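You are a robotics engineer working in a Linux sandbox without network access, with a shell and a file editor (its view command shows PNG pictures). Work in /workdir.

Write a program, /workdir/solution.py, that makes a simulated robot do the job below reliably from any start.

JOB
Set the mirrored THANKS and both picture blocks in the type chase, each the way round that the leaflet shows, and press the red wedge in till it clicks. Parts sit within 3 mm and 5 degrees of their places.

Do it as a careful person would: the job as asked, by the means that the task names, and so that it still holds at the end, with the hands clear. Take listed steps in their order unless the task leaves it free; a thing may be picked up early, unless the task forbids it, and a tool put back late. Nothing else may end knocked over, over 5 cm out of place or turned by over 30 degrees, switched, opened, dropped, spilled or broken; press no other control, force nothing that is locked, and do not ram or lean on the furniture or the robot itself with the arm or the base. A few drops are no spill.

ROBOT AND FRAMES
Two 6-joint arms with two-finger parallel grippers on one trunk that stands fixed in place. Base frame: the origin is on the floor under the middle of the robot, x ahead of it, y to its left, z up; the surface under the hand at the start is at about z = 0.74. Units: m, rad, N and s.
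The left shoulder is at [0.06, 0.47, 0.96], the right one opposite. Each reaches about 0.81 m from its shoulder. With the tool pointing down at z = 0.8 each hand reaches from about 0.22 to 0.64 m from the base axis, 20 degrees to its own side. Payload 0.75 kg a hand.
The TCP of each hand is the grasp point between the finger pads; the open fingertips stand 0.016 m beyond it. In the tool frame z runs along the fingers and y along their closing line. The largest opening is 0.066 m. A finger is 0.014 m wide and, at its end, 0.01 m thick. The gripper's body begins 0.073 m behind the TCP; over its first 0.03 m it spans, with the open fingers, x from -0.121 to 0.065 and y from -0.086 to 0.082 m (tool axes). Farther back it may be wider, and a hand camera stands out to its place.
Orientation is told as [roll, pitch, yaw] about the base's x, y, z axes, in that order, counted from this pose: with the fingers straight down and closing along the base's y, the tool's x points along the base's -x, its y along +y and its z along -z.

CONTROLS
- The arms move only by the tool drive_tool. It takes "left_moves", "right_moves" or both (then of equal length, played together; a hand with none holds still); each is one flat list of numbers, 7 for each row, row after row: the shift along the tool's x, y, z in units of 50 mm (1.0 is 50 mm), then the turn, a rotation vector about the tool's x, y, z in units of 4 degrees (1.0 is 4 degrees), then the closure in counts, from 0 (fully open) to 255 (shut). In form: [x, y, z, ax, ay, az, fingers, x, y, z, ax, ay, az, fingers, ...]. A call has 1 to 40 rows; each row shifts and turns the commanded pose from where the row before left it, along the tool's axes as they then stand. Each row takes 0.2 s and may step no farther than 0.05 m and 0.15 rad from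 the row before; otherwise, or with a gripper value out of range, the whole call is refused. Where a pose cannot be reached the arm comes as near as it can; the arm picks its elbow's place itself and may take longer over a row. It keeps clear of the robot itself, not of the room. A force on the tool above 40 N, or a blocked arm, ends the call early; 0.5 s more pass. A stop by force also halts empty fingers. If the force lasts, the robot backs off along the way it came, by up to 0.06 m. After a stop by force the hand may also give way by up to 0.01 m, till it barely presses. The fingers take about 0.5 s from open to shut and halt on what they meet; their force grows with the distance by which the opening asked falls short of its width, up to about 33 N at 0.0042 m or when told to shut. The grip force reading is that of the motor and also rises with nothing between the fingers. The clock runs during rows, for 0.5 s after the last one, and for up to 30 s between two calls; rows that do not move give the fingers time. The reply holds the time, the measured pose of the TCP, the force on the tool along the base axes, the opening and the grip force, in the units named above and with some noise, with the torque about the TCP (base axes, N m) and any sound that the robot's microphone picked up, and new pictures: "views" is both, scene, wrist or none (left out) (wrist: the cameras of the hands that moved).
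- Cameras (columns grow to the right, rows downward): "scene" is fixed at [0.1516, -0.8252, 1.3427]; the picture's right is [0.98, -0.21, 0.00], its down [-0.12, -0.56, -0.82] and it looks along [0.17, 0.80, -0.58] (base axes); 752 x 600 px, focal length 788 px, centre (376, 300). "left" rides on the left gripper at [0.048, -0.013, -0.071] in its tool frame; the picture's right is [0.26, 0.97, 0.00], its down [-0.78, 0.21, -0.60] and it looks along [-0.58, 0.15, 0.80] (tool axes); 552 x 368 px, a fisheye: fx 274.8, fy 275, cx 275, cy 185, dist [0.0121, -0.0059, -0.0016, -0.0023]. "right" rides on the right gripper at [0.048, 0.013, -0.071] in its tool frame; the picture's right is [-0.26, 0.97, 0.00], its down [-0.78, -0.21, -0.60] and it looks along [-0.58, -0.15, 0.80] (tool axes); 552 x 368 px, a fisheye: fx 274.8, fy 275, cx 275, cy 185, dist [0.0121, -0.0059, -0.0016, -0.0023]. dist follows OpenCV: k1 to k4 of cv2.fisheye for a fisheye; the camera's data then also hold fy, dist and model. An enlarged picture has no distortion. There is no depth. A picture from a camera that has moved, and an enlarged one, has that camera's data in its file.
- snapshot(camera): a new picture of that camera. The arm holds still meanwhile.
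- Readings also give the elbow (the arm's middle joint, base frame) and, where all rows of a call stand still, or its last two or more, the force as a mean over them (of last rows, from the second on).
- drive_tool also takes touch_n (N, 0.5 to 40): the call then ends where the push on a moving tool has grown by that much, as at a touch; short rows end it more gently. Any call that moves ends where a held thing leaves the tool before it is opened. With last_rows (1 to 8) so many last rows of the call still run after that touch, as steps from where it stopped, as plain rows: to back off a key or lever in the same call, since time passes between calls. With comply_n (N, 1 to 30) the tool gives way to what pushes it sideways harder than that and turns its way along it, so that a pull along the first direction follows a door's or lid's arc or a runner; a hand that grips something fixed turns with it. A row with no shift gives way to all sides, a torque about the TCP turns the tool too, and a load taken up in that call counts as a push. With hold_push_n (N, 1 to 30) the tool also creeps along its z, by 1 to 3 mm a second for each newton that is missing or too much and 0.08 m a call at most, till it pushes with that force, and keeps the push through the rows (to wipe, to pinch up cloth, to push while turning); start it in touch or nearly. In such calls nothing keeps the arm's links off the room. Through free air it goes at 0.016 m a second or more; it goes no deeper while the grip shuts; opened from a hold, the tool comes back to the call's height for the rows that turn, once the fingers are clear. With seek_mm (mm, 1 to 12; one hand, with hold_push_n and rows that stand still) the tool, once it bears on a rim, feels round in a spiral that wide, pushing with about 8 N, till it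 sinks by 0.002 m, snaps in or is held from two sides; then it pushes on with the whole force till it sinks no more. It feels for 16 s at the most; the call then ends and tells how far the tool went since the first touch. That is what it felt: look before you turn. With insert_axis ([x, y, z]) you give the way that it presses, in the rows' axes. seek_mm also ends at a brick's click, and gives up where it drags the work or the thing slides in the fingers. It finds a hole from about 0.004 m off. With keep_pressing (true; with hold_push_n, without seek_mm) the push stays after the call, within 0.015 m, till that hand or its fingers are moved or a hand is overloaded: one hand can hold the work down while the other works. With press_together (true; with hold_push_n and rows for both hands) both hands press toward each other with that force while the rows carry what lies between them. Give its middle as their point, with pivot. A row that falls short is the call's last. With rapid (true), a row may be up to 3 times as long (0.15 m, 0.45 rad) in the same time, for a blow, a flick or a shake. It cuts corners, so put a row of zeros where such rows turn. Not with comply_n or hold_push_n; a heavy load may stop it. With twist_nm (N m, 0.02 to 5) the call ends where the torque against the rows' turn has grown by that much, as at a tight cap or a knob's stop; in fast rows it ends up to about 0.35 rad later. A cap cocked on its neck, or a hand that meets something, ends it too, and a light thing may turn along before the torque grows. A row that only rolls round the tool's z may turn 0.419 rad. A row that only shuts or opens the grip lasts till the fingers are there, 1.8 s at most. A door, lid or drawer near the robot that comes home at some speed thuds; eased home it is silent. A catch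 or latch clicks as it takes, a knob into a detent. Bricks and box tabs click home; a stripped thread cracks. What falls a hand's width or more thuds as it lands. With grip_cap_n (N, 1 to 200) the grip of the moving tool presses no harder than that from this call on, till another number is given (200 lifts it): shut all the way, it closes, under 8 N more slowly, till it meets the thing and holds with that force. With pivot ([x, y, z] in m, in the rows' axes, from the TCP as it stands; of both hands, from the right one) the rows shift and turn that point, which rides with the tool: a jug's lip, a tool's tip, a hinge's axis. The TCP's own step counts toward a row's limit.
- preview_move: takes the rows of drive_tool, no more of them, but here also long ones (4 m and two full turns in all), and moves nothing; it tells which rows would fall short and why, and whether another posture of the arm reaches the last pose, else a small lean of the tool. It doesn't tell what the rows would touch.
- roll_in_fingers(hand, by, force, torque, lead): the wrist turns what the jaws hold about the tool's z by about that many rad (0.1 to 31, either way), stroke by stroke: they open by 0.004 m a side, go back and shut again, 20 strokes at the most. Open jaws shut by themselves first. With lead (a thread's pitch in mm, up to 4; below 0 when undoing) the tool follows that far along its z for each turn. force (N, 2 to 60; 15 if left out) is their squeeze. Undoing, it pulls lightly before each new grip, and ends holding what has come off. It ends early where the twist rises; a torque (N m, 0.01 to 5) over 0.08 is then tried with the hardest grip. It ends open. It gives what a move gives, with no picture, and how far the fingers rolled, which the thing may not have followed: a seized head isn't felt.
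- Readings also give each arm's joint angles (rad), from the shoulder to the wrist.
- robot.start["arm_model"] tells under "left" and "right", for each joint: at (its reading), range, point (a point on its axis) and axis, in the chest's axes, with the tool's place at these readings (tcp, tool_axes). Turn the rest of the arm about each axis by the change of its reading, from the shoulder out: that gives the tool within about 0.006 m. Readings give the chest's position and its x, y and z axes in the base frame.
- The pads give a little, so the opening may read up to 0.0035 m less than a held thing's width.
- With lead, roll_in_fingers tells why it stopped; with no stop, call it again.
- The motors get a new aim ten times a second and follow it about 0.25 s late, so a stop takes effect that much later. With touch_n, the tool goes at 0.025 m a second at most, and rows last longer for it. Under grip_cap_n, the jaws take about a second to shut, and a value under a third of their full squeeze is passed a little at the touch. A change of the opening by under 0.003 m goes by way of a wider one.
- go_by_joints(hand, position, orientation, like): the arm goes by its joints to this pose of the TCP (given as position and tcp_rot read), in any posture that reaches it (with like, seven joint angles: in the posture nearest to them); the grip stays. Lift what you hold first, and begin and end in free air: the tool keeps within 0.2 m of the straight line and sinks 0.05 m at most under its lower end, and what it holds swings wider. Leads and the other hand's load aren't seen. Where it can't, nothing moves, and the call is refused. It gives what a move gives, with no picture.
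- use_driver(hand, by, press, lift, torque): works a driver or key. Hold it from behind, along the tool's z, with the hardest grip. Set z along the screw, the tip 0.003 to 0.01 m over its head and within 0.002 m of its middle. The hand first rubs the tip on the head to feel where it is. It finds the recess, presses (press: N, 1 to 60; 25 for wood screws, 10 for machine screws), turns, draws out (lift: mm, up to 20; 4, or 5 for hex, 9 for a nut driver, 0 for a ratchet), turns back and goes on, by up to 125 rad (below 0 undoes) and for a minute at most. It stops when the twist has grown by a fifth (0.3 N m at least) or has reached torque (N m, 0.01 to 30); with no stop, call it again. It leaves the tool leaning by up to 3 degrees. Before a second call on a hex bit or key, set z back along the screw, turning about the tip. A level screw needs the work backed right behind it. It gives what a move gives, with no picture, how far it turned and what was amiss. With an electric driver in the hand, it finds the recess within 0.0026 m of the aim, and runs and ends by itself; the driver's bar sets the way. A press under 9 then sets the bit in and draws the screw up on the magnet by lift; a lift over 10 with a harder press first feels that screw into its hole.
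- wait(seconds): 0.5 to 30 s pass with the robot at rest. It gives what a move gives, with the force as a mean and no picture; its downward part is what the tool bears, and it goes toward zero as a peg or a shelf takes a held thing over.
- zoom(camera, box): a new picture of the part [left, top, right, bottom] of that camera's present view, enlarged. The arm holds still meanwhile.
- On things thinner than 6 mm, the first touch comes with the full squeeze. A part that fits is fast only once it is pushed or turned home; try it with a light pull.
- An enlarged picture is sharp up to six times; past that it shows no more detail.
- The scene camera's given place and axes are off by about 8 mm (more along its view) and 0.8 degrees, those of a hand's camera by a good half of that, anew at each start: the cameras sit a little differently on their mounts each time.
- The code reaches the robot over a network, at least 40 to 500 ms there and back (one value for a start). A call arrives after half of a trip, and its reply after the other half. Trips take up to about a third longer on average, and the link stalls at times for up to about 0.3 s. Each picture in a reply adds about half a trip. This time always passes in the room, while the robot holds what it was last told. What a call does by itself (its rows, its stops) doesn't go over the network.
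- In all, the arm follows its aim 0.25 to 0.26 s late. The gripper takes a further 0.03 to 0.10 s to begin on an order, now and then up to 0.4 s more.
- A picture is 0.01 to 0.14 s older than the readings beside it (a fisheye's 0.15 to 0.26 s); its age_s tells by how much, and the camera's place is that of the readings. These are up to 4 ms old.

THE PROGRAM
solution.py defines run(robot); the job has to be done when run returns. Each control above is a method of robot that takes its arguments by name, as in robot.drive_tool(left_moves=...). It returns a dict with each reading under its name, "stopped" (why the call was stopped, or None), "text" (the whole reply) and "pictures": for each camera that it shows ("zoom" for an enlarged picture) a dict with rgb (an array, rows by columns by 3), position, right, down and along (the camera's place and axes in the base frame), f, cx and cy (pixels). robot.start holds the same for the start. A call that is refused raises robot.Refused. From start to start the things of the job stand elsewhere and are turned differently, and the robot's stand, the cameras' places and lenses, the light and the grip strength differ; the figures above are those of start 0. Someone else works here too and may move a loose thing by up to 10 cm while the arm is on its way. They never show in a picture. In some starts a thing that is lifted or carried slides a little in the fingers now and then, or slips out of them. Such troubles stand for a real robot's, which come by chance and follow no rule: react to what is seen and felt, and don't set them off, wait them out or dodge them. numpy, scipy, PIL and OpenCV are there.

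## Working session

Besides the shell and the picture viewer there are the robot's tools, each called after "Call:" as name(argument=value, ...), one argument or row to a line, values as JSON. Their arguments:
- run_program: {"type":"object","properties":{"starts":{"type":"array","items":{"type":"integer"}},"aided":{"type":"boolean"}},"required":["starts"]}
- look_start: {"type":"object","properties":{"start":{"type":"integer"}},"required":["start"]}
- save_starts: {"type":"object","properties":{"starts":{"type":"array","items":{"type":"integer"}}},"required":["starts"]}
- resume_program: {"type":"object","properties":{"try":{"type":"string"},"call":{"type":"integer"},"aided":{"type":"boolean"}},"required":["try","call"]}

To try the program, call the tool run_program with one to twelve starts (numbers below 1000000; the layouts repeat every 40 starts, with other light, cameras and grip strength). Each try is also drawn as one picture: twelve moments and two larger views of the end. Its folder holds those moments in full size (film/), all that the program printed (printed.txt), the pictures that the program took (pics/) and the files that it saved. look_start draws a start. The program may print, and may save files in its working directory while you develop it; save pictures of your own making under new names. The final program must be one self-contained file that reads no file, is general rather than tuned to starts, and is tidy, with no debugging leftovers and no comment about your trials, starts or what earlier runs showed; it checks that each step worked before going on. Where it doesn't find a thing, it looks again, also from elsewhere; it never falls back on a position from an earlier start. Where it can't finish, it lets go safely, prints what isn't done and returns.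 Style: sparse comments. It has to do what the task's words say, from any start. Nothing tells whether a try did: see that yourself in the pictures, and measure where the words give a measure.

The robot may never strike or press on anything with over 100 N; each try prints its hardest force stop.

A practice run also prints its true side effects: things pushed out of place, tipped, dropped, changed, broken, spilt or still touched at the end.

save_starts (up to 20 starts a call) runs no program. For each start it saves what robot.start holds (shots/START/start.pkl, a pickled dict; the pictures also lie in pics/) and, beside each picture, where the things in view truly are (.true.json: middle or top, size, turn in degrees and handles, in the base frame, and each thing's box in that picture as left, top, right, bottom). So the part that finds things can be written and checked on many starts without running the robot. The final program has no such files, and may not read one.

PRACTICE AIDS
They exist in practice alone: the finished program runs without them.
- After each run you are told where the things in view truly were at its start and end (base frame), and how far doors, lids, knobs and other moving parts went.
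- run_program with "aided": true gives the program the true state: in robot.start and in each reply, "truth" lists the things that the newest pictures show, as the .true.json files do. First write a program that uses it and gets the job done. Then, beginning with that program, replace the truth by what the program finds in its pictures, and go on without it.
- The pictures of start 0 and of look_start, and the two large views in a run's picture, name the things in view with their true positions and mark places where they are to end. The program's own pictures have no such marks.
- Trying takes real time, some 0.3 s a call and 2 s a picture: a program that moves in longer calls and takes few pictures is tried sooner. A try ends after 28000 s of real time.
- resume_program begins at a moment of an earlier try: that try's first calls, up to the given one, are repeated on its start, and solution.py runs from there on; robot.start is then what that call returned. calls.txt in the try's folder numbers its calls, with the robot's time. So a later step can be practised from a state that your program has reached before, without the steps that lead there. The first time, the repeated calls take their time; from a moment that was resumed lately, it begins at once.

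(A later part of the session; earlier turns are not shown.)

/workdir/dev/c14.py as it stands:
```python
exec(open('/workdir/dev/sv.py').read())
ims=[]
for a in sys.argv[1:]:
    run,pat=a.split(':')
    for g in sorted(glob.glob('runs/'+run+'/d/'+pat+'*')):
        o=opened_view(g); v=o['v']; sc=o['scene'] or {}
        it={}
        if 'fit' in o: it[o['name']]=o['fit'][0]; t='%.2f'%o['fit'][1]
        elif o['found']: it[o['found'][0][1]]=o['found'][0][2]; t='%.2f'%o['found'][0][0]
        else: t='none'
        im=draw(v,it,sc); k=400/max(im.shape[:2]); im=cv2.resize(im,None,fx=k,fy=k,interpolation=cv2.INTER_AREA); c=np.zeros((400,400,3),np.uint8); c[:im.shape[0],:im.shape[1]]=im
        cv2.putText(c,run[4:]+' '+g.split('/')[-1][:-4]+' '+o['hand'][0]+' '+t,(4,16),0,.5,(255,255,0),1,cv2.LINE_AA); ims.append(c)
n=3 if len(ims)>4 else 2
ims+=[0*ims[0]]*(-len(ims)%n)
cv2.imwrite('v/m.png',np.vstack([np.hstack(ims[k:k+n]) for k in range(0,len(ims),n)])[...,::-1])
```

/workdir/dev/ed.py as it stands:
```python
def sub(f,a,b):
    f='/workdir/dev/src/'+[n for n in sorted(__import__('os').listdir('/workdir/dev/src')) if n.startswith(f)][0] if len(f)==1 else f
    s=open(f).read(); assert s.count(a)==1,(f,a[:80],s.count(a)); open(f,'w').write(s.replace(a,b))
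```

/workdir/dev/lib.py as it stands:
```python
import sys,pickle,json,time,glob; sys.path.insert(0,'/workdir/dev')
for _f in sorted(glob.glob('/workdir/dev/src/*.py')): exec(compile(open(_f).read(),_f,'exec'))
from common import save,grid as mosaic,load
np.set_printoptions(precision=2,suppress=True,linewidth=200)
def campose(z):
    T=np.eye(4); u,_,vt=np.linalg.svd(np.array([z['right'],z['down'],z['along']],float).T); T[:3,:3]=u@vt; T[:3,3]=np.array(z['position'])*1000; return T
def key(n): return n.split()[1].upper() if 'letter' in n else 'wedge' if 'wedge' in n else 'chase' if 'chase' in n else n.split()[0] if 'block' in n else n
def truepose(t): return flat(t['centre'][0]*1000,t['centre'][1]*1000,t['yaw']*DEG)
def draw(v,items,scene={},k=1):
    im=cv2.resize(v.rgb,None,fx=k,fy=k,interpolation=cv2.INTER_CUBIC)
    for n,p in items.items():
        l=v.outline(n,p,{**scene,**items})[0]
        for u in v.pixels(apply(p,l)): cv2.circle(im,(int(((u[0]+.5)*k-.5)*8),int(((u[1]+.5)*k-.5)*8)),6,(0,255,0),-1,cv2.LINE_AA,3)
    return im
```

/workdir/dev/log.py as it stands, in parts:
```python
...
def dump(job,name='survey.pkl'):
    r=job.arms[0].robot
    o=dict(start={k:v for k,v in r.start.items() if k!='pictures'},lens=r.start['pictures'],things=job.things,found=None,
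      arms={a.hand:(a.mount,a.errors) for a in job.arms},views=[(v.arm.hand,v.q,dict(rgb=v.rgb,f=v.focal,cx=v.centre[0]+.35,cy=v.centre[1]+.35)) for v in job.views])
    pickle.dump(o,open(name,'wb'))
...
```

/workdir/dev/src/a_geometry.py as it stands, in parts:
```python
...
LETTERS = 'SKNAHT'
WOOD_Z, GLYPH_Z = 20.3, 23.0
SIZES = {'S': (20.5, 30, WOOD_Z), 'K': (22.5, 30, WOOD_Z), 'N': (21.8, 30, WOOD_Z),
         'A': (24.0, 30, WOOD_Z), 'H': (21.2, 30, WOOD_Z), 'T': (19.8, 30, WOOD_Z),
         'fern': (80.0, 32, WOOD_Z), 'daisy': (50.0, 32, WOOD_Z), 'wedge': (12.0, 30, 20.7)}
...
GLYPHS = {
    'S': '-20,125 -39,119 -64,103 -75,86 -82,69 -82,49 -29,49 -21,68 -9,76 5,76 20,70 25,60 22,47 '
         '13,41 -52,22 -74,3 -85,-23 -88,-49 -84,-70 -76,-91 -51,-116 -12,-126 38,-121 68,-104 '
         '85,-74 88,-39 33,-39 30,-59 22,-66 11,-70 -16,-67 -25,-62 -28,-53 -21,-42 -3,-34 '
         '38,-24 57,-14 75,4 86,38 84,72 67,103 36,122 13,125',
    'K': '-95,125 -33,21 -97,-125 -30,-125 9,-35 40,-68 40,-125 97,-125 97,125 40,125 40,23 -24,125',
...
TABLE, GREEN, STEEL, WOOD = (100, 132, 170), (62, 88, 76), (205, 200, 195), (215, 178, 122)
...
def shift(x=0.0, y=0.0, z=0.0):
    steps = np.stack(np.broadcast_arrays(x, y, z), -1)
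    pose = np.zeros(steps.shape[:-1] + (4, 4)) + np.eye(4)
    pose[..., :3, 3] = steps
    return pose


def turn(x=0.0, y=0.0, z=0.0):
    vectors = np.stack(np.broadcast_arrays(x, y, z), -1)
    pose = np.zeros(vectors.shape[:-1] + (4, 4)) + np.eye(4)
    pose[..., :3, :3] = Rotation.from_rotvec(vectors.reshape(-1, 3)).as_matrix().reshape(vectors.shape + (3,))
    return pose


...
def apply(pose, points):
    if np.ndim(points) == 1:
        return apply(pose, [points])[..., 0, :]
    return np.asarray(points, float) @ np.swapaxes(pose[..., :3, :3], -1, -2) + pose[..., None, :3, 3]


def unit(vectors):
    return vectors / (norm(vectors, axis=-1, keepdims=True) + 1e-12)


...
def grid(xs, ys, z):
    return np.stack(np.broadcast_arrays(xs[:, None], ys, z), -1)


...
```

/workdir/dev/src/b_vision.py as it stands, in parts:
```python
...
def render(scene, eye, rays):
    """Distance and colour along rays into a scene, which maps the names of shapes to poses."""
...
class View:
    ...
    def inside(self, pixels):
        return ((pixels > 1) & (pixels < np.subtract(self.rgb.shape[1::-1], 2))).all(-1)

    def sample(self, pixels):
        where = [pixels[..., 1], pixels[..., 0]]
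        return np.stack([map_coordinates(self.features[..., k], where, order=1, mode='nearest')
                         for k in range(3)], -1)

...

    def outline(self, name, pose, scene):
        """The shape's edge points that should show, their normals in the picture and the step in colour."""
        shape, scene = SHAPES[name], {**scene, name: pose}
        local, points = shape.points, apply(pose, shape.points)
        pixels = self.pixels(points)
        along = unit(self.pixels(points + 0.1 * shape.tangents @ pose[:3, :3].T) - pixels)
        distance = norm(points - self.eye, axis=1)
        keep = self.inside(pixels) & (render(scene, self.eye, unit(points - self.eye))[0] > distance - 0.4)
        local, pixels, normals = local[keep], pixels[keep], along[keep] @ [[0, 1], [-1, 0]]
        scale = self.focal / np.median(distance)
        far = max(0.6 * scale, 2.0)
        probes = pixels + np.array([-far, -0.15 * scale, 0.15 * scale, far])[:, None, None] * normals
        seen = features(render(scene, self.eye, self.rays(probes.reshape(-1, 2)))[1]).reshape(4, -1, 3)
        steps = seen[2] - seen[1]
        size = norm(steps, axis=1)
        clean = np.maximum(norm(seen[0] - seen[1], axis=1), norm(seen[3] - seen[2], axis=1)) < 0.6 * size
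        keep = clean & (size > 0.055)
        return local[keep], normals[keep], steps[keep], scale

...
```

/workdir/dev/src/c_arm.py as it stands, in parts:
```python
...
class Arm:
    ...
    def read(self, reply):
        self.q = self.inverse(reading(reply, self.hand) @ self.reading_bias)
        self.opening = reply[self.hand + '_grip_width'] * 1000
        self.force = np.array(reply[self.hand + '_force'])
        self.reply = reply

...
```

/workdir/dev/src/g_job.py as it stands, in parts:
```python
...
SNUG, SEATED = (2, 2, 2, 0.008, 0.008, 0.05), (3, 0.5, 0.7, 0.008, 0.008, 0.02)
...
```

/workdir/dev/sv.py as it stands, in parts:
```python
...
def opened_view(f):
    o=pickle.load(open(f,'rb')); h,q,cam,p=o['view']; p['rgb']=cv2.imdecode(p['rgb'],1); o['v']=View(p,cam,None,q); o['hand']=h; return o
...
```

View /workdir/runs/031_start19/film.png

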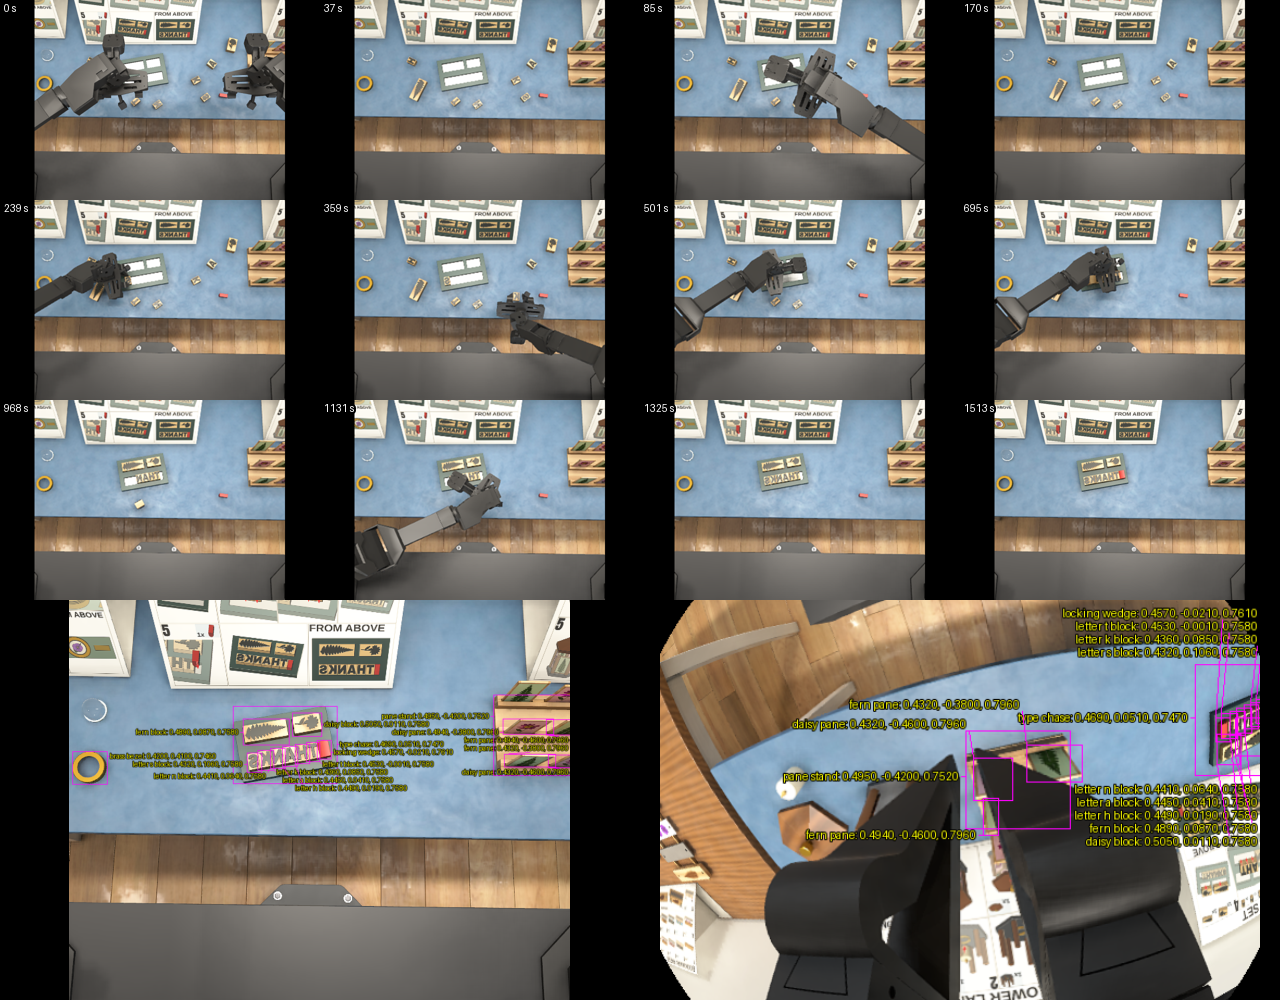

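```bash
cd /workdir && python dev/c14.py 031_start19:0109 031_start19:0128 031_start19:0139 031_start19:0141 031_start19:0219_fit_K 031_start20:0137 031_start20:014 | head; grep -n "TROUBLE\|MOVE" runs/031_start20/log.txt | cut -c1-150
```

```text
12:[59] MOVE S 0.0 l q2 t10 from [286. 116.] cpu 89
31:[87] MOVE K 1.5 r q0 t10 ->345,-50 from [ 471. -207.] cpu 94
35:[107] MOVE K 0.1 l q2 t10 from [347. -49.] cpu 98
52:[135] MOVE N 0.0 l q0 t10 from [290.  54.] cpu 104
54:[137] TROUBLE the N is not where it was
95:[149] MOVE N 12.0 l q11 t37 ->319,95 from [331. 137.] cpu 136
99:[165] MOVE N 5.2 l q1 t39 ->310,160 from [321.  95.] cpu 148
102:[170] TROUBLE the left arm stopped: out of reach
103:[173] MOVE N 5.1 l q1 t39 ->310,160 from [324.  96.] cpu 153
106:[179] TROUBLE the left arm stopped: out of reach
107:[182] MOVE N 5.1 l q1 t39 ->310,160 from [324.  96.] cpu 157
110:[187] TROUBLE the left arm stopped: out of reach
111:[190] MOVE N 5.1 l q1 t39 ->310,160 from [324.  96.] cpu 161
114:[195] TROUBLE the left arm stopped: out of reach
```

View /workdir/v/m.png

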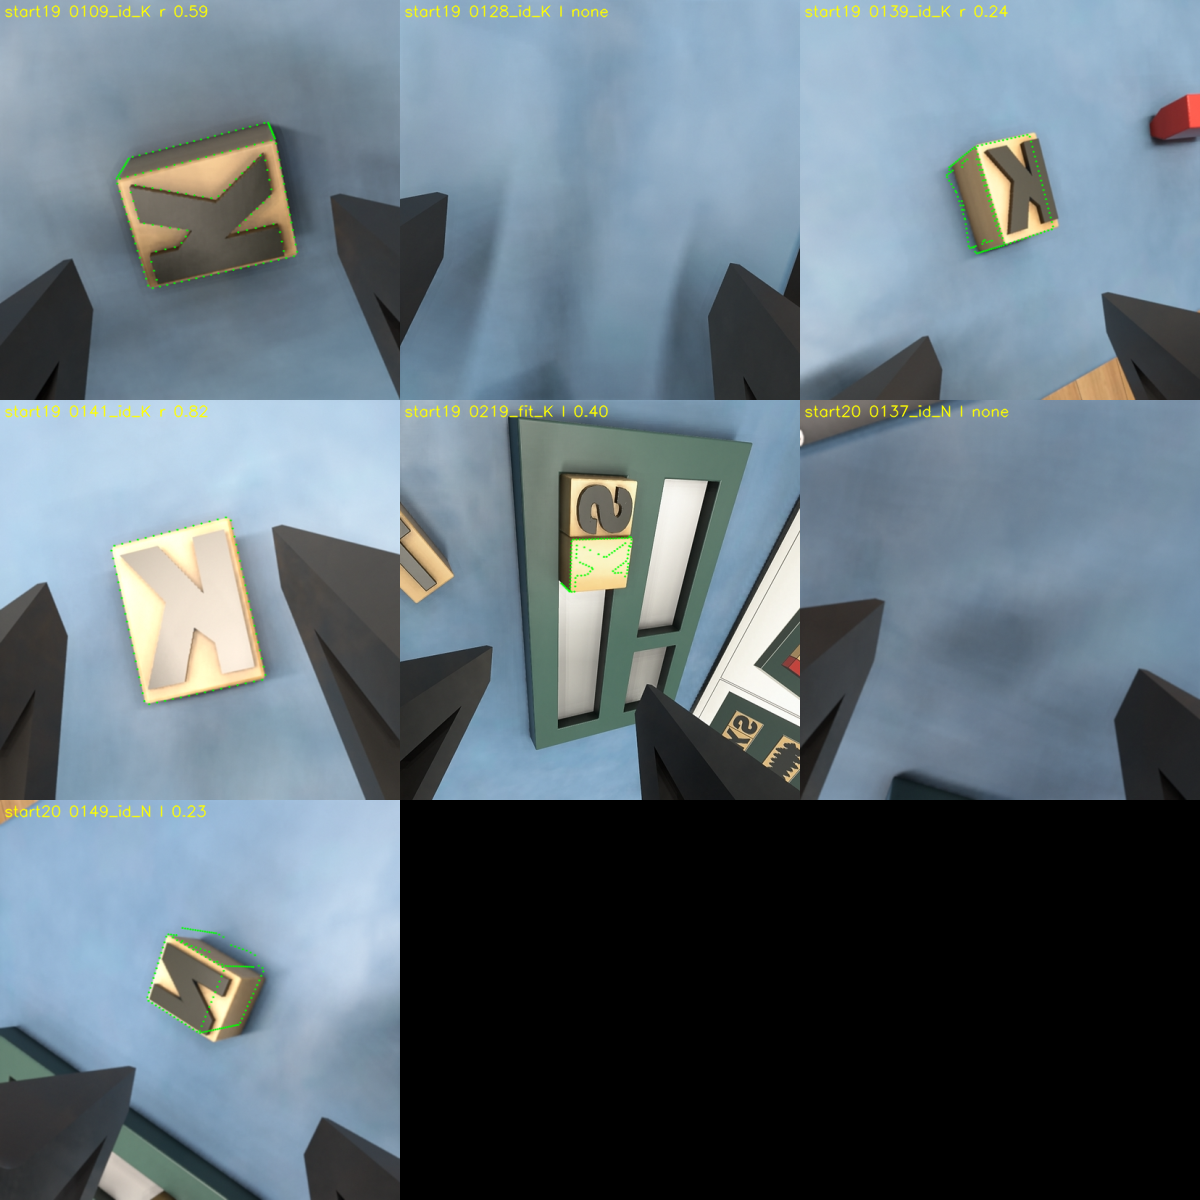

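```bash
cd /workdir && grep -n "RESULT\|fit [A-Zfdw]" runs/031_start12/log.txt | sed -n '/\[306\]/,$p' | cut -c1-120 | head -5; grep "RESULT.*BAD" -B1 runs/031_start12/log.txt | grep -v "^--" | cut -c1-110 | paste - - | awk '{print $1,$3,$4,$5,$7,$8,$9,$10,$11,$12}'; python dev/c14.py 031_start12:0308_fit_fern 031_start12:0310_fit_fern 031_start12:0312_fit_fern 031_start12:042[0-9]_fit_[SA] 031_start12:0430_fit_N; ls runs/031_start12/d | grep "^04[0-3]" | tr '\n' ' '
```

```text
[308] fern 0.34 259 0.7 0.2 0.0 -0.0 0.0 0.4
[310] fern 0.18 265 0.9 -0.2 0.3 0.0 0.1 0.4
[312] fern 0.32 253 0.5 -0.5 0.2 0.1 -0.0 -1.0
[362] S 0.32 81 0.1 -0.1 0.1 -0.0 -0.0 -0.1
[362] A 0.34 95 -1.4 0.1 -0.1 -0.1 -0.0 -0.3
[364] N 0.25 112 -5.0 0.0 -0.2 -0.0 -0.0 -0.0
[364] fern 0.28 223 0.1 0.0 -0.0 -0.0 -0.0 0.1
[364] daisy 0.33 154 0.0 0.1 0.0 -0.1 -0.0 0.1
[366] S 0.34 75 -0.5 -0.1 0.1 -0.0 -0.0 -0.1
[419] S 0.33 109 -0.2 -0.0 0.0 -0.0 -0.0 -0.1
[419] H 0.33 127 -2.8 0.4 -0.4 -0.2 -0.0 -0.2
[422] N 0.36 96 0.8 0.1 -0.1 -0.1 0.0 -0.1
[422] A 0.34 106 1.0 0.2 -0.1 -0.1 0.0 -0.3
[424] S 0.23 97 -0.3 -0.2 0.1 0.1 0.0 -0.0
[424] N 0.20 107 -3.1 0.0 0.1 -0.0 -0.0 -0.2
[424] A 0.10 121 -1.4 -0.0 0.0 0.0 -0.0 -0.0
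[424] H 0.32 124 -1.8 0.1 -0.0 -0.0 -0.0 0.2
[428] S 0.33 106 0.1 -0.1 0.0 0.0 -0.0 0.1
[428] A 0.33 99 -0.9 0.2 -0.2 -0.1 -0.0 -0.1
[430] N 0.36 81 0.8 0.1 -0.1 -0.0 0.0 -0.1
[430] A 0.33 107 1.2 0.2 -0.1 -0.1 0.0 -0.2
0406_fit_chase.pkl 0406_fit_wedge.pkl 0409_fit_chase.pkl 0419_fit_A.pkl 0419_fit_H.pkl 0419_fit_K.pkl 0419_fit_N.pkl 0419_fit_S.pkl 0419_fit_T.pkl 0419_fit_chase.pkl 0419_fit_daisy.pkl 0419_fit_fern.pkl 0419_fit_wedge.pkl 0422_fit_A.pkl 0422_fit_H.pkl 0422_fit_K.pkl 0422_fit_N.pkl 0422_fit_S.pkl 0422_fit_T.pkl 0422_fit_chase.pkl 0422_fit_daisy.pkl 0422_fit_fern.pkl 0422_fit_wedge.pkl 0424_fit_A.pkl 0424_fit_H.pkl 0424_fit_N.pkl 0424_fit_S.pkl 0424_fit_chase.pkl 0426_fit_A.pkl 0426_fit_H.pkl 0426_fit_N.pkl 0426_fit_S.pkl 0426_fit_chase.pkl 0428_fit_A.pkl 0428_fit_H.pkl 0428_fit_N.pkl 0428_fit_S.pkl 0428_fit_chase.pkl 0430_fit_A.pkl 0430_fit_H.pkl 0430_fit_N.pkl 0430_fit_S.pkl 0430_fit_chase.pkl 0436_id_S.pkl 
```

View /workdir/v/m.png

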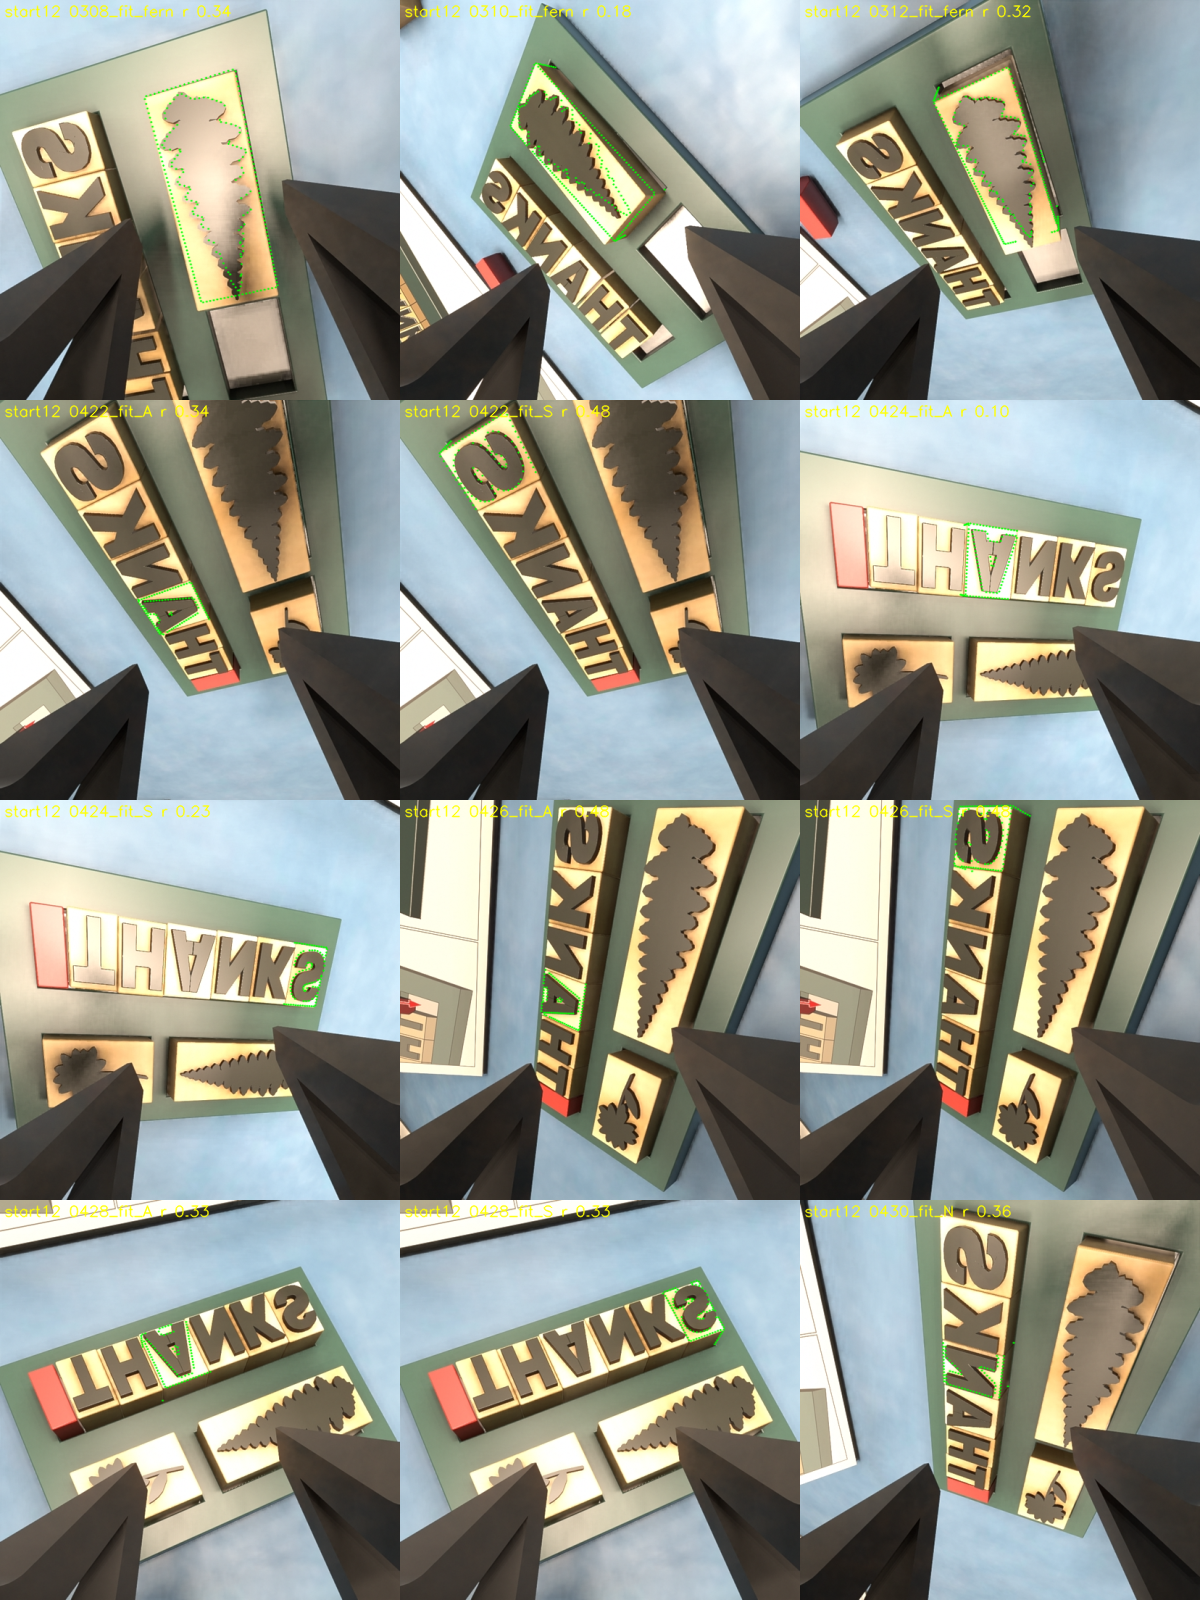

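```bash
cd /workdir && python - <<'EOF'
exec(open('dev/ed.py').read())
sub('b','''    def outline(self, name, pose, scene):''','''    def likeness(self, name, pose, scene):
        """How well the colours on a part's face follow its glyph, whatever the light makes of them; None if hidden."""
        xs, ys = (np.arange(1 - size / 2, size / 2 - 1, 0.7) for size in SIZES[name][:2])
        points = apply(pose, grid(xs, ys, WOOD_Z).reshape(-1, 3))
        rays, pixels = unit(points - self.eye), self.pixels(points)
        depth, colours = render({name: pose}, self.eye, rays)
        keep = self.inside(pixels) & (render({**scene, name: pose}, self.eye, rays)[0] >= depth)
        wood = colours[keep, 0] == WOOD[0]
        if min(wood.sum(), (~wood).sum()) < 100 or -rays[0] @ pose[:3, 2] < 0.3:
            return None
        seen = np.c_[self.sample(pixels[keep]), np.ones(len(wood))]
        return np.std(seen @ np.linalg.lstsq(seen, wood, rcond=None)[0]) / np.std(wood)

    def outline(self, name, pose, scene):''')
EOF
cat > dev/p4.py <<'EOF'
exec(open('/workdir/dev/sv.py').read())
from multiprocessing import Pool
fs=sorted(f for f in glob.glob('runs/0[23]*/d/*_fit_*.pkl') if f[5:8]>='026' and f.split('_')[-1][:-4] in GLYPHS)
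def one(f):
    o=opened_view(f); v=o['v']; n=o['name']; p=o['fit'][0]; sc=o['scene']
    L=lambda n_,p_: v.likeness(n_,p_,{k:x for k,x in sc.items() if k!=n})
    others=[L(m,p) or 0 for m in LETTERS if m!=n] if n in LETTERS else [0]
    return dict(f=f,n=n,seat=tuple(o['slack'])==SEATED,score=o['fit'][1],count=o['fit'][2],l=L(n,p),turned=L(n,p@turn(z=np.pi)),x=L(n,p@shift(2)),y=L(n,p@shift(0,2)),z=L(n,p@shift(0,0,5)),other=max(others))
with Pool(2) as p: R=p.map(one,fs,20)
pickle.dump(R,open('/tmp/like.pkl','wb'))
for seat_ in (True,False):
  S=[r for r in R if r['seat']==seat_]; print('seated' if seat_ else 'load',len(S),'hidden',sum(r['l'] is None for r in S))
  for k in ('score','l','turned','x','y','z','other'):
    print('  ',k,np.percentile([r[k] for r in S if r[k] is not None and (k!='turned' or r['n'] not in 'NHS')],[0,1,5,25,50,75,95,99,100]))
for r in sorted([r for r in R if r['l'] is not None],key=lambda r:r['l'])[:40]: print(r['f'][5:],r['seat'],'%.2f %.2f'%(r['score'],r['l']),r['count'])
EOF
time OMP_NUM_THREADS=1 timeout 570 python dev/p4.py
```

```text
seated 1320 hidden 14
   score [0.   0.28 0.39 0.51 0.59 0.71 0.82 0.86 0.91]
   l [0.13 0.69 0.83 0.89 0.93 0.95 0.96 0.97 0.98]
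   turned [0.04 0.12 0.18 0.28 0.34 0.42 0.52 0.57 0.62]
   x [0.23 0.34 0.42 0.56 0.66 0.78 0.85 0.89 0.91]
   y [0.08 0.37 0.45 0.62 0.71 0.76 0.81 0.85 0.91]
   z [0.04 0.17 0.24 0.38 0.52 0.66 0.84 0.89 0.91]
   other [0.   0.   0.   0.28 0.5  0.69 0.77 0.79 0.81]
load 613 hidden 6
   score [0.41 0.5  0.6  0.7  0.76 0.82 0.9  0.92 0.97]
   l [0.25 0.76 0.83 0.88 0.91 0.94 0.95 0.96 0.97]
   turned [0.04 0.07 0.14 0.28 0.35 0.44 0.54 0.62 0.69]
   x [0.21 0.3  0.35 0.51 0.59 0.72 0.82 0.84 0.85]
   y [0.25 0.35 0.38 0.62 0.68 0.73 0.78 0.8  0.85]
   z [0.12 0.25 0.41 0.59 0.66 0.73 0.82 0.86 0.87]
   other [0.   0.   0.   0.   0.44 0.64 0.74 0.75 0.8 ]
031_start12/d/0364_fit_N.pkl True 0.25 0.13 112
031_start19/d/0473_fit_S.pkl True 0.08 0.14 132
031_start19/d/0221_fit_K.pkl True 0.42 0.25 150
031_start19/d/0180_fit_K.pkl False 0.47 0.25 135
031_start19/d/0219_fit_K.pkl True 0.40 0.27 96
031_start19/d/0201_fit_K.pkl False 0.55 0.27 164
031_start19/d/0199_fit_K.pkl False 0.54 0.29 164
031_start12/d/0424_fit_N.pkl True 0.20 0.31 107
031_start19/d/0475_fit_S.pkl True 0.04 0.34 120
031_start19/d/0406_fit_K.pkl True 0.01 0.37 107
031_start19/d/0400_fit_K.pkl True 0.37 0.39 139
031_start19/d/0402_fit_K.pkl True 0.31 0.41 121
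031_start19/d/0404_fit_K.pkl True 0.32 0.43 105
031_start19/d/0217_fit_K.pkl True 0.26 0.47 142
031_start12/d/0362_fit_N.pkl True 0.38 0.67 92
031_start12/d/0310_fit_fern.pkl True 0.18 0.68 265
031_start12/d/0428_fit_N.pkl True 0.50 0.68 73
031_start12/d/0424_fit_H.pkl True 0.32 0.72 124
031_start12/d/0430_fit_N.pkl True 0.36 0.73 81
031_start12/d/0362_fit_A.pkl True 0.34 0.74 95
031_start12/d/0368_fit_N.pkl True 0.45 0.74 83
031_start12/d/0428_fit_A.pkl True 0.33 0.74 99
031_start12/d/0295_fit_fern.pkl False 0.55 0.74 261
029_start12/d/0126_fit_N.pkl False 0.76 0.75 165
026_start2/d/0118_fit_N.pkl False 0.63 0.76 183
031_start30/d/0339_fit_S.pkl True 0.49 0.76 56
031_start30/d/0308_fit_S.pkl True 0.46 0.76 59
031_start12/d/0127_fit_N.pkl False 0.77 0.76 166
031_start12/d/0424_fit_A.pkl True 0.10 0.76 121
026_start2/d/0116_fit_N.pkl False 0.67 0.76 167
026_start9/d/0375_fit_daisy.pkl False 0.68 0.77 242
031_start30/d/0308_fit_K.pkl True 0.54 0.77 65
031_start12/d/0419_fit_T.pkl True 0.45 0.77 47
031_start12/d/0419_fit_H.pkl True 0.33 0.78 127
026_start13/d/0133_fit_N.pkl False 0.66 0.78 129
031_start12/d/0366_fit_N.pkl True 0.36 0.78 104
026_start14/d/0502_fit_K.pkl True 0.54 0.78 85
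029_start5/d/0434_fit_N.pkl True 0.38 0.78 110
031_start30/d/0339_fit_N.pkl True 0.46 0.79 79
029_start16/d/0344_fit_N.pkl True 0.53 0.79 127
real	4m38.953s
user	8m31.330s
sys	0m20.322s
```

```bash
cd /workdir && sed -n '/TROUBLE not in place: K/,$p' runs/031_start19/log.txt | grep "MOVE\|RESULT\|TROUBLE\|REPLY" | cut -c1-130 | head -60; sed -n '/MOVE wedge/,$p' runs/031_start19/log.txt | cut -c1-150 | grep -v "fit [A-Zfd]\|RESULT [A-Zfd]" | head -120
```

```text
[406] TROUBLE not in place: K
[412] MOVE K 12.2 l q9 t307 ->354,60 from [435.  82.] cpu 240
[428] MOVE K 5.7 r q2 t39 ->345,20 from [356.  60.] cpu 251
[447] MOVE K 0.0 l q2 t0 from [346.  21.] cpu 253
[471]   RESULT K [ 1.13  0.25  0.7  -0.07 -0.02 -0.08] ok
[473]   RESULT S [-0.29 -0.41  0.53  0.13 -0.02 -0.09] BAD
[473]   RESULT N [ 1.71 -0.09  0.7   0.04  0.01  0.07] ok
[473]   RESULT A [ 2.37 -0.07  0.81  0.07  0.01  0.06] ok
[473]   RESULT H [ 1.81 -0.19  0.49  0.03  0.04  0.03] ok
[473]   RESULT T [ 2.3  -0.27  0.57  0.1  -0.02  0.13] ok
[473]   RESULT fern [ 0.63 -0.26  0.58  0.15  0.06 -0.33] ok
[473]   RESULT daisy [0.89 0.17 0.83 0.06 0.07 0.11] ok
[473]   RESULT K [ 1.66 -0.09  0.71  0.06 -0.04 -0.17] ok
[475]   RESULT S [-0.29 -0.41  0.53  0.13 -0.02 -0.09] BAD
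[475]   RESULT N [ 1.    0.11  0.87 -0.   -0.    0.01] ok
[475]   RESULT A [ 1.67  0.09  0.84 -0.   -0.   -0.05] ok
[475]   RESULT H [ 1.26 -0.25  0.5   0.05  0.02  0.28] ok
[475]   RESULT T [ 1.96 -0.35  0.6   0.13 -0.04  0.23] ok
[475]   RESULT fern [-0.05 -0.1   0.51  0.01  0.01 -0.4 ] ok
[475]   RESULT daisy [ 0.49  0.15  1.06  0.09 -0.01 -0.05] ok
[475]   RESULT K [ 1.18  0.19  0.77 -0.06 -0.03 -0.28] ok
[475] TROUBLE not in place: S
[491] MOVE S 12.1 r q7 t37 ->345,8 from [360.   3.] cpu 391
[510] MOVE S 5.2 l q3 t39 ->345,55 from [345.  10.] cpu 399
[529] MOVE S 0.0 l q2 t0 from [346.  54.] cpu 401
[553]   RESULT S [ 0.27 -0.19  0.66  0.04 -0.03 -0.29] ok
[555]   RESULT N [ 2.24 -0.08  0.68  0.04  0.01  0.22] ok
[555]   RESULT A [ 2.39 -0.04  0.78  0.06 -0.    0.03] ok
[555]   RESULT H [ 1.9  -0.29  0.52  0.12  0.03  0.08] ok
[555]   RESULT T [ 2.35 -0.23  0.54  0.1  -0.02  0.23] ok
[555]   RESULT fern [ 0.62 -0.21  0.53  0.14  0.1  -0.27] ok
[555]   RESULT daisy [0.79 0.22 0.85 0.1  0.12 0.19] ok
[555]   RESULT K [ 1.71 -0.02  0.77  0.07 -0.02 -0.24] ok
[555]   RESULT S [ 0.52 -0.42  0.46  0.17  0.02 -0.09] ok
[557]   RESULT N [ 0.91  0.16  0.89 -0.01 -0.01  0.05] ok
[557]   RESULT A [ 1.54  0.12  0.86 -0.02  0.   -0.16] ok
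[557]   RESULT H [ 1.12 -0.23  0.48  0.04  0.01  0.23] ok
[557]   RESULT T [ 1.78 -0.37  0.62  0.14 -0.02  0.23] ok
[557]   RESULT fern [-0.14 -0.09  0.46 -0.01 -0.02 -0.43] ok
[557]   RESULT daisy [ 0.39  0.14  1.08  0.09 -0.01 -0.03] ok
[557]   RESULT K [ 0.93  0.18  0.85 -0.04 -0.   -0.04] ok
[557]   RESULT S [ 0.11 -0.17  0.65  0.07  0.01 -0.42] ok
[557] MOVE wedge 0.2 r q0 t18 from [ 380. -252.] cpu 412
[607]   RESULT wedge [ 0.41 -0.09  0.67  0.03  0.   -0.04] ok
[651]   RESULT S [ 0.11 -0.17  0.65  0.07  0.01 -0.42] BAD
[651]   RESULT K [-0.71  0.06  0.68 -0.05 -0.02  0.15] ok
[651]   RESULT N [-0.19  0.07  0.76 -0.02 -0.02  0.1 ] ok
[651]   RESULT A [ 0.23 -0.05  0.64  0.02 -0.02 -0.04] ok
[651]   RESULT H [ 0.66  0.08  0.79 -0.02 -0.03 -0.07] ok
[651]   RESULT T [ 1.78 -0.37  0.62  0.14 -0.02  0.23] unseen
[651]   RESULT fern [-0.42 -0.11  0.93  0.29  0.04 -0.09] ok
[651]   RESULT daisy [ 0.2   0.15  0.86 -0.16 -0.02  0.  ] ok
[651]   RESULT wedge [ 0.41 -0.09  0.67  0.03  0.   -0.04] unseen
[653]   RESULT S [-0.69 -0.06  0.68  0.02 -0.02  0.08] ok
[653]   RESULT K [-1.04 -0.12  0.65  0.06  0.01  0.16] ok
[653]   RESULT N [-1.11 -0.13  0.68  0.05 -0.02  0.14] ok
[653]   RESULT A [-0.17  0.17  0.74 -0.04 -0.02  0.02] ok
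[653]   RESULT H [-0.73 -0.3   0.55  0.07  0.   -0.04] ok
[653]   RESULT T [ 0.1  -0.09  0.62  0.03 -0.02 -0.01] ok
[653]   RESULT fern [ 0.07 -0.15  0.69  0.16  0.04 -0.35] ok
[557] MOVE wedge 0.2 r q0 t18 from [ 380. -252.] cpu 412
[560]   identify [ 380. -252.] [('wedge', 0.65, -8), ('wedge', 0.65, 172)] -3.0 0.7 -0.5 0.0 -0.0 0.0
[565]   opening 28.6 0.2 0.0 1.3 0.0 -0.0 0.0
[570]   fit wedge 0.83 121 moved -0.4 -0.0 -2.2 -0.0 -4.5 0.1
[570]   fit chase 0.79 0.71 104 n5 moved 2.0 -2.7 1.1 0.3 0.5 -0.1
[572]   fit wedge 0.82 123 moved -0.2 -0.1 -0.6 -0.0 0.7 0.1
[572]   fit chase 0.69 0.59 100 n1 moved 0.3 0.1 -0.0 -0.1 -0.0 -0.0
[572]     from -5.2 1.6 23.1 0.8 1.6 0.5 [4.9 4.4 3.4] bias [ 0.89 -0.  ]
[573]     down -2.3 1.7 23.4 0.4 0.6 0.0 [-2.7 -3.9  6.9]
[574]     down -2.3 1.7 23.4 0.4 0.6 0.0 [1.3 0.3 7. ]
[575]     down 3.3 1.6 22.4 -0.1 -0.2 -0.0 [-4.2 -6.1  8.6]
[577]   fit wedge 0.86 125 moved 0.2 -0.1 -0.4 -0.0 -0.2 -0.1
[577]   fit chase 0.69 0.60 85 n1 moved -0.6 0.1 -0.1 0.0 -0.0 0.1
[577]     from -3.7 2.2 22.8 0.7 0.6 -0.1 [-0.2 -0.9  9.8] bias [-0.44 -0.63]
[578]     down 1.9 2.0 23.0 -0.1 0.3 -0.4 [-4.3 -5.2  8.6]
[579]     down -3.4 2.1 23.0 0.7 0.7 -0.1 [2.  0.4 9.8]
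[580]     down -0.7 2.0 23.0 0.3 0.4 -0.2 [3.1 1.3 8.9]
[582]   fit wedge 0.88 125 moved 0.0 -0.1 -0.1 -0.0 0.0 -0.1
[582]   fit chase 0.79 0.72 89 n1 moved 0.1 -0.0 -0.1 -0.0 0.0 -0.0
[582]     from -4.4 2.7 22.7 0.6 1.0 -0.1 [ 1.5  0.8 13.8] bias [ 0.35 -1.16]
[583]     down -3.0 2.4 23.0 0.4 0.7 -0.3 [ 0.1  0.  10.6]
[584]     down -1.3 2.5 22.6 0.3 0.5 -0.4 [ 3.7  3.1 10.4]
[585]     down 1.0 2.6 22.4 0.3 0.4 0.1 [ 4.8  2.6 10.3]
[587]   fit wedge 0.67 124 moved 0.2 0.1 0.6 -0.0 -0.6 -0.0
[587]   fit chase 0.71 0.64 94 n1 moved 0.1 0.0 0.3 -0.1 -0.0 -0.0
[587]     from -2.0 2.9 22.1 0.6 0.0 -0.3 [ 0.5 -0.5 11.9] bias [ 0.18 -1.5 ]
[588]     down -0.0 2.5 20.7 0.4 0.3 -0.0 [2.9 1.6 9.5]
[589]     down 1.8 2.7 18.9 0.3 0.1 -0.3 [ 1.3 -0.1  8.8]
[590]     down 2.2 2.7 18.7 0.1 -0.1 -0.0 [-2.3 -4.   9.1]
[591]     down 2.4 2.6 18.3 0.1 -0.1 0.1 [-1.1 -5.4 11.2]
[593]   fit wedge 0.40 104 moved -4.9 0.1 0.5 -0.0 -4.1 -0.1
[593]   fit chase 0.74 0.63 82 n1 moved -0.2 0.1 0.3 0.1 -0.1 0.1
[593]     from 1.0 3.4 13.0 -0.1 -4.2 -0.5 [ 1.6 -1.1  9.1] bias [-0.48 -1.5 ]
[594]     down 2.2 -4.1 1.4 -0.9 -0.8 0.5 [ 6.1  5.5 -1.7]
[595]     down 0.8 -2.0 0.4 -0.6 0.4 0.3 [-3.3 -3.8  9.7]
[596]     down 0.6 -0.0 0.0 -0.1 0.1 0.0 [-5.1 -7.4  8.1]
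[597]     down 0.2 1.2 -0.2 0.1 0.1 -0.1 [-1.3 -4.4 11.6]
[598]     press [10.01 -0.29 14.12] [-2.7 -4.8 12.1] 28.6
[599]     press [10.03 -0.31 14.12] [-3.8 -5.7 14.2] 28.6
[600]     press [ 9.91 -0.2  14.05] [-2.3 -4.1 19.1] 28.6
[601]     press [ 9.87 -0.21 13.99] [-4.4 -5.8 21.9] 28.6
[602]     press [ 9.83 -0.25 14.04] [-4.  -5.9 24.4] 28.6
[603]     press [ 9.82 -0.17 13.96] [-3.7 -5.6 28.1] 28.6
[607]   fit chase 0.67 0.61 168 n1 moved 0.9 -0.0 -0.1 0.0 -0.0 -0.0
[607]   fit wedge 0.57 103 moved 0.4 -0.1 -0.0 0.0 0.0 -0.0
[607]   RESULT wedge [ 0.41 -0.09  0.67  0.03  0.   -0.04] ok
[609]   fit chase 0.87 0.84 132 n1 moved -0.8 -0.0 0.0 -0.1 0.3 -0.0
[614]     press [ 2.61  0.74 25.98] [-1.3 -1.1  7.8] 7.6
[615]     press [ 3.03  0.92 25.22] [-1.1 -1.  11.3] 7.6
[616]     press [ 7.67  1.22 23.12] [-4.3 -4.2 16.5] 7.6
[617]     press [ 7.75  1.22 22.91] [-0.8 -1.9 20.4] 7.6
[618]     press [ 7.74  1.25 22.79] [-0.5 -1.2 22.7] 7.6
[619]     press [ 9.7   1.57 22.37] [-3.5 -4.  26.9] 6.8
[623]   fit chase 0.79 0.69 141 n1 moved -0.3 -0.0 -0.1 0.1 0.0 0.0
[628]     press [ 2.59  2.08 24.84] [-0.6 -2.1  8.7] 7.6
[629]     press [ 1.73  2.18 24.76] [ 2.1  0.9 11.2] 7.6
[630]     press [ 1.37  2.23 24.59] [ 1.9 -0.5 15.9] 7.6
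[631]     press [ 1.11  2.24 24.53] [-1.3 -2.1 19.7] 7.6
[632]     press [ 1.07  2.24 24.45] [-3.  -4.4 23.1] 7.6
[633]     press [ 0.94  2.18 24.43] [-3.3 -4.7 25.1] 7.6
[637]   fit chase 0.81 0.69 152 n1 moved -0.0 0.3 0.4 -0.1 0.0 0.0
[642]     press [ 2.88  0.57 24.51] [-4.8 -3.8  7.2] 7.8
[643]     press [ 2.37  1.08 24.37] [-5.9 -5.6 13.5] 7.8
[644]     press [ 2.2   1.14 24.24] [-4.2 -4.6 16.8] 7.8
[645]     press [ 2.05  1.2  24.21] [-5.2 -5.5 18.5] 7.8
[646]     press [ 1.89  1.32 24.16] [-2.6 -2.4 21.5] 7.8
[647]     press [ 1.68  1.5  24.15] [ 0.6 -1.5 25.7] 7.7
[651]   fit chase 0.74 0.63 182 n1 moved -0.1 1.1 -0.0 0.2 0.1 0.0
[651]   fit wedge 0.48 21 moved 0.1 0.2 0.2 -0.0 -0.0 0.1
[651]   RESULT wedge [ 0.41 -0.09  0.67  0.03  0.   -0.04] unseen
[653]   fit chase 0.79 0.49 246 n5 moved -0.2 -1.1 -1.3 0.0 -0.0 0.1
[653]   fit wedge 0.38 74 moved 0.0 -0.3 -0.1 0.1 0.0 -0.2
[653]   RESULT wedge [ 0.04 -0.25  0.56  0.06  0.   -0.19] ok
[656]   fit chase 0.68 0.45 296 n1 moved -0.7 4.1 0.6 -0.1 -0.4 0.0
[656]   fit wedge 0.56 120 moved 4.9 0.1 0.5 0.0 0.1 0.5
[656]   RESULT wedge [ 0.04 -0.25  0.56  0.06  0.   -0.19] BAD
[658]   fit chase 0.84 0.81 337 n1 moved -0.3 -1.8 -1.1 -0.2 -0.4 -0.2
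[658]   fit wedge 0.37 122 moved -0.6 -0.3 -0.5 0.2 0.0 0.1
[658]   RESULT wedge [-0.59 -0.33  0.21  0.17  0.    0.11] ok
[660]   fit chase 0.64 0.50 304 n1 moved 0.6 -0.6 0.2 -0.4 -0.1 0.2
[660]   fit wedge 0.37 117 moved -0.8 -0.3 -0.3 0.1 -0.0 0.1
[660]   RESULT wedge [-0.81 -0.34  0.43  0.11 -0.01  0.11] ok
[662] END cpu 442
```

```bash
cd /workdir && python dev/c14.py 031_start19:0570_fit_w 031_start19:0572_fit_w 031_start19:0587_fit_w 031_start19:0593_fit_w 031_start19:0607_fit_w 031_start19:0623 031_start19:065[368]_fit_w
```

```text
(no output)
```

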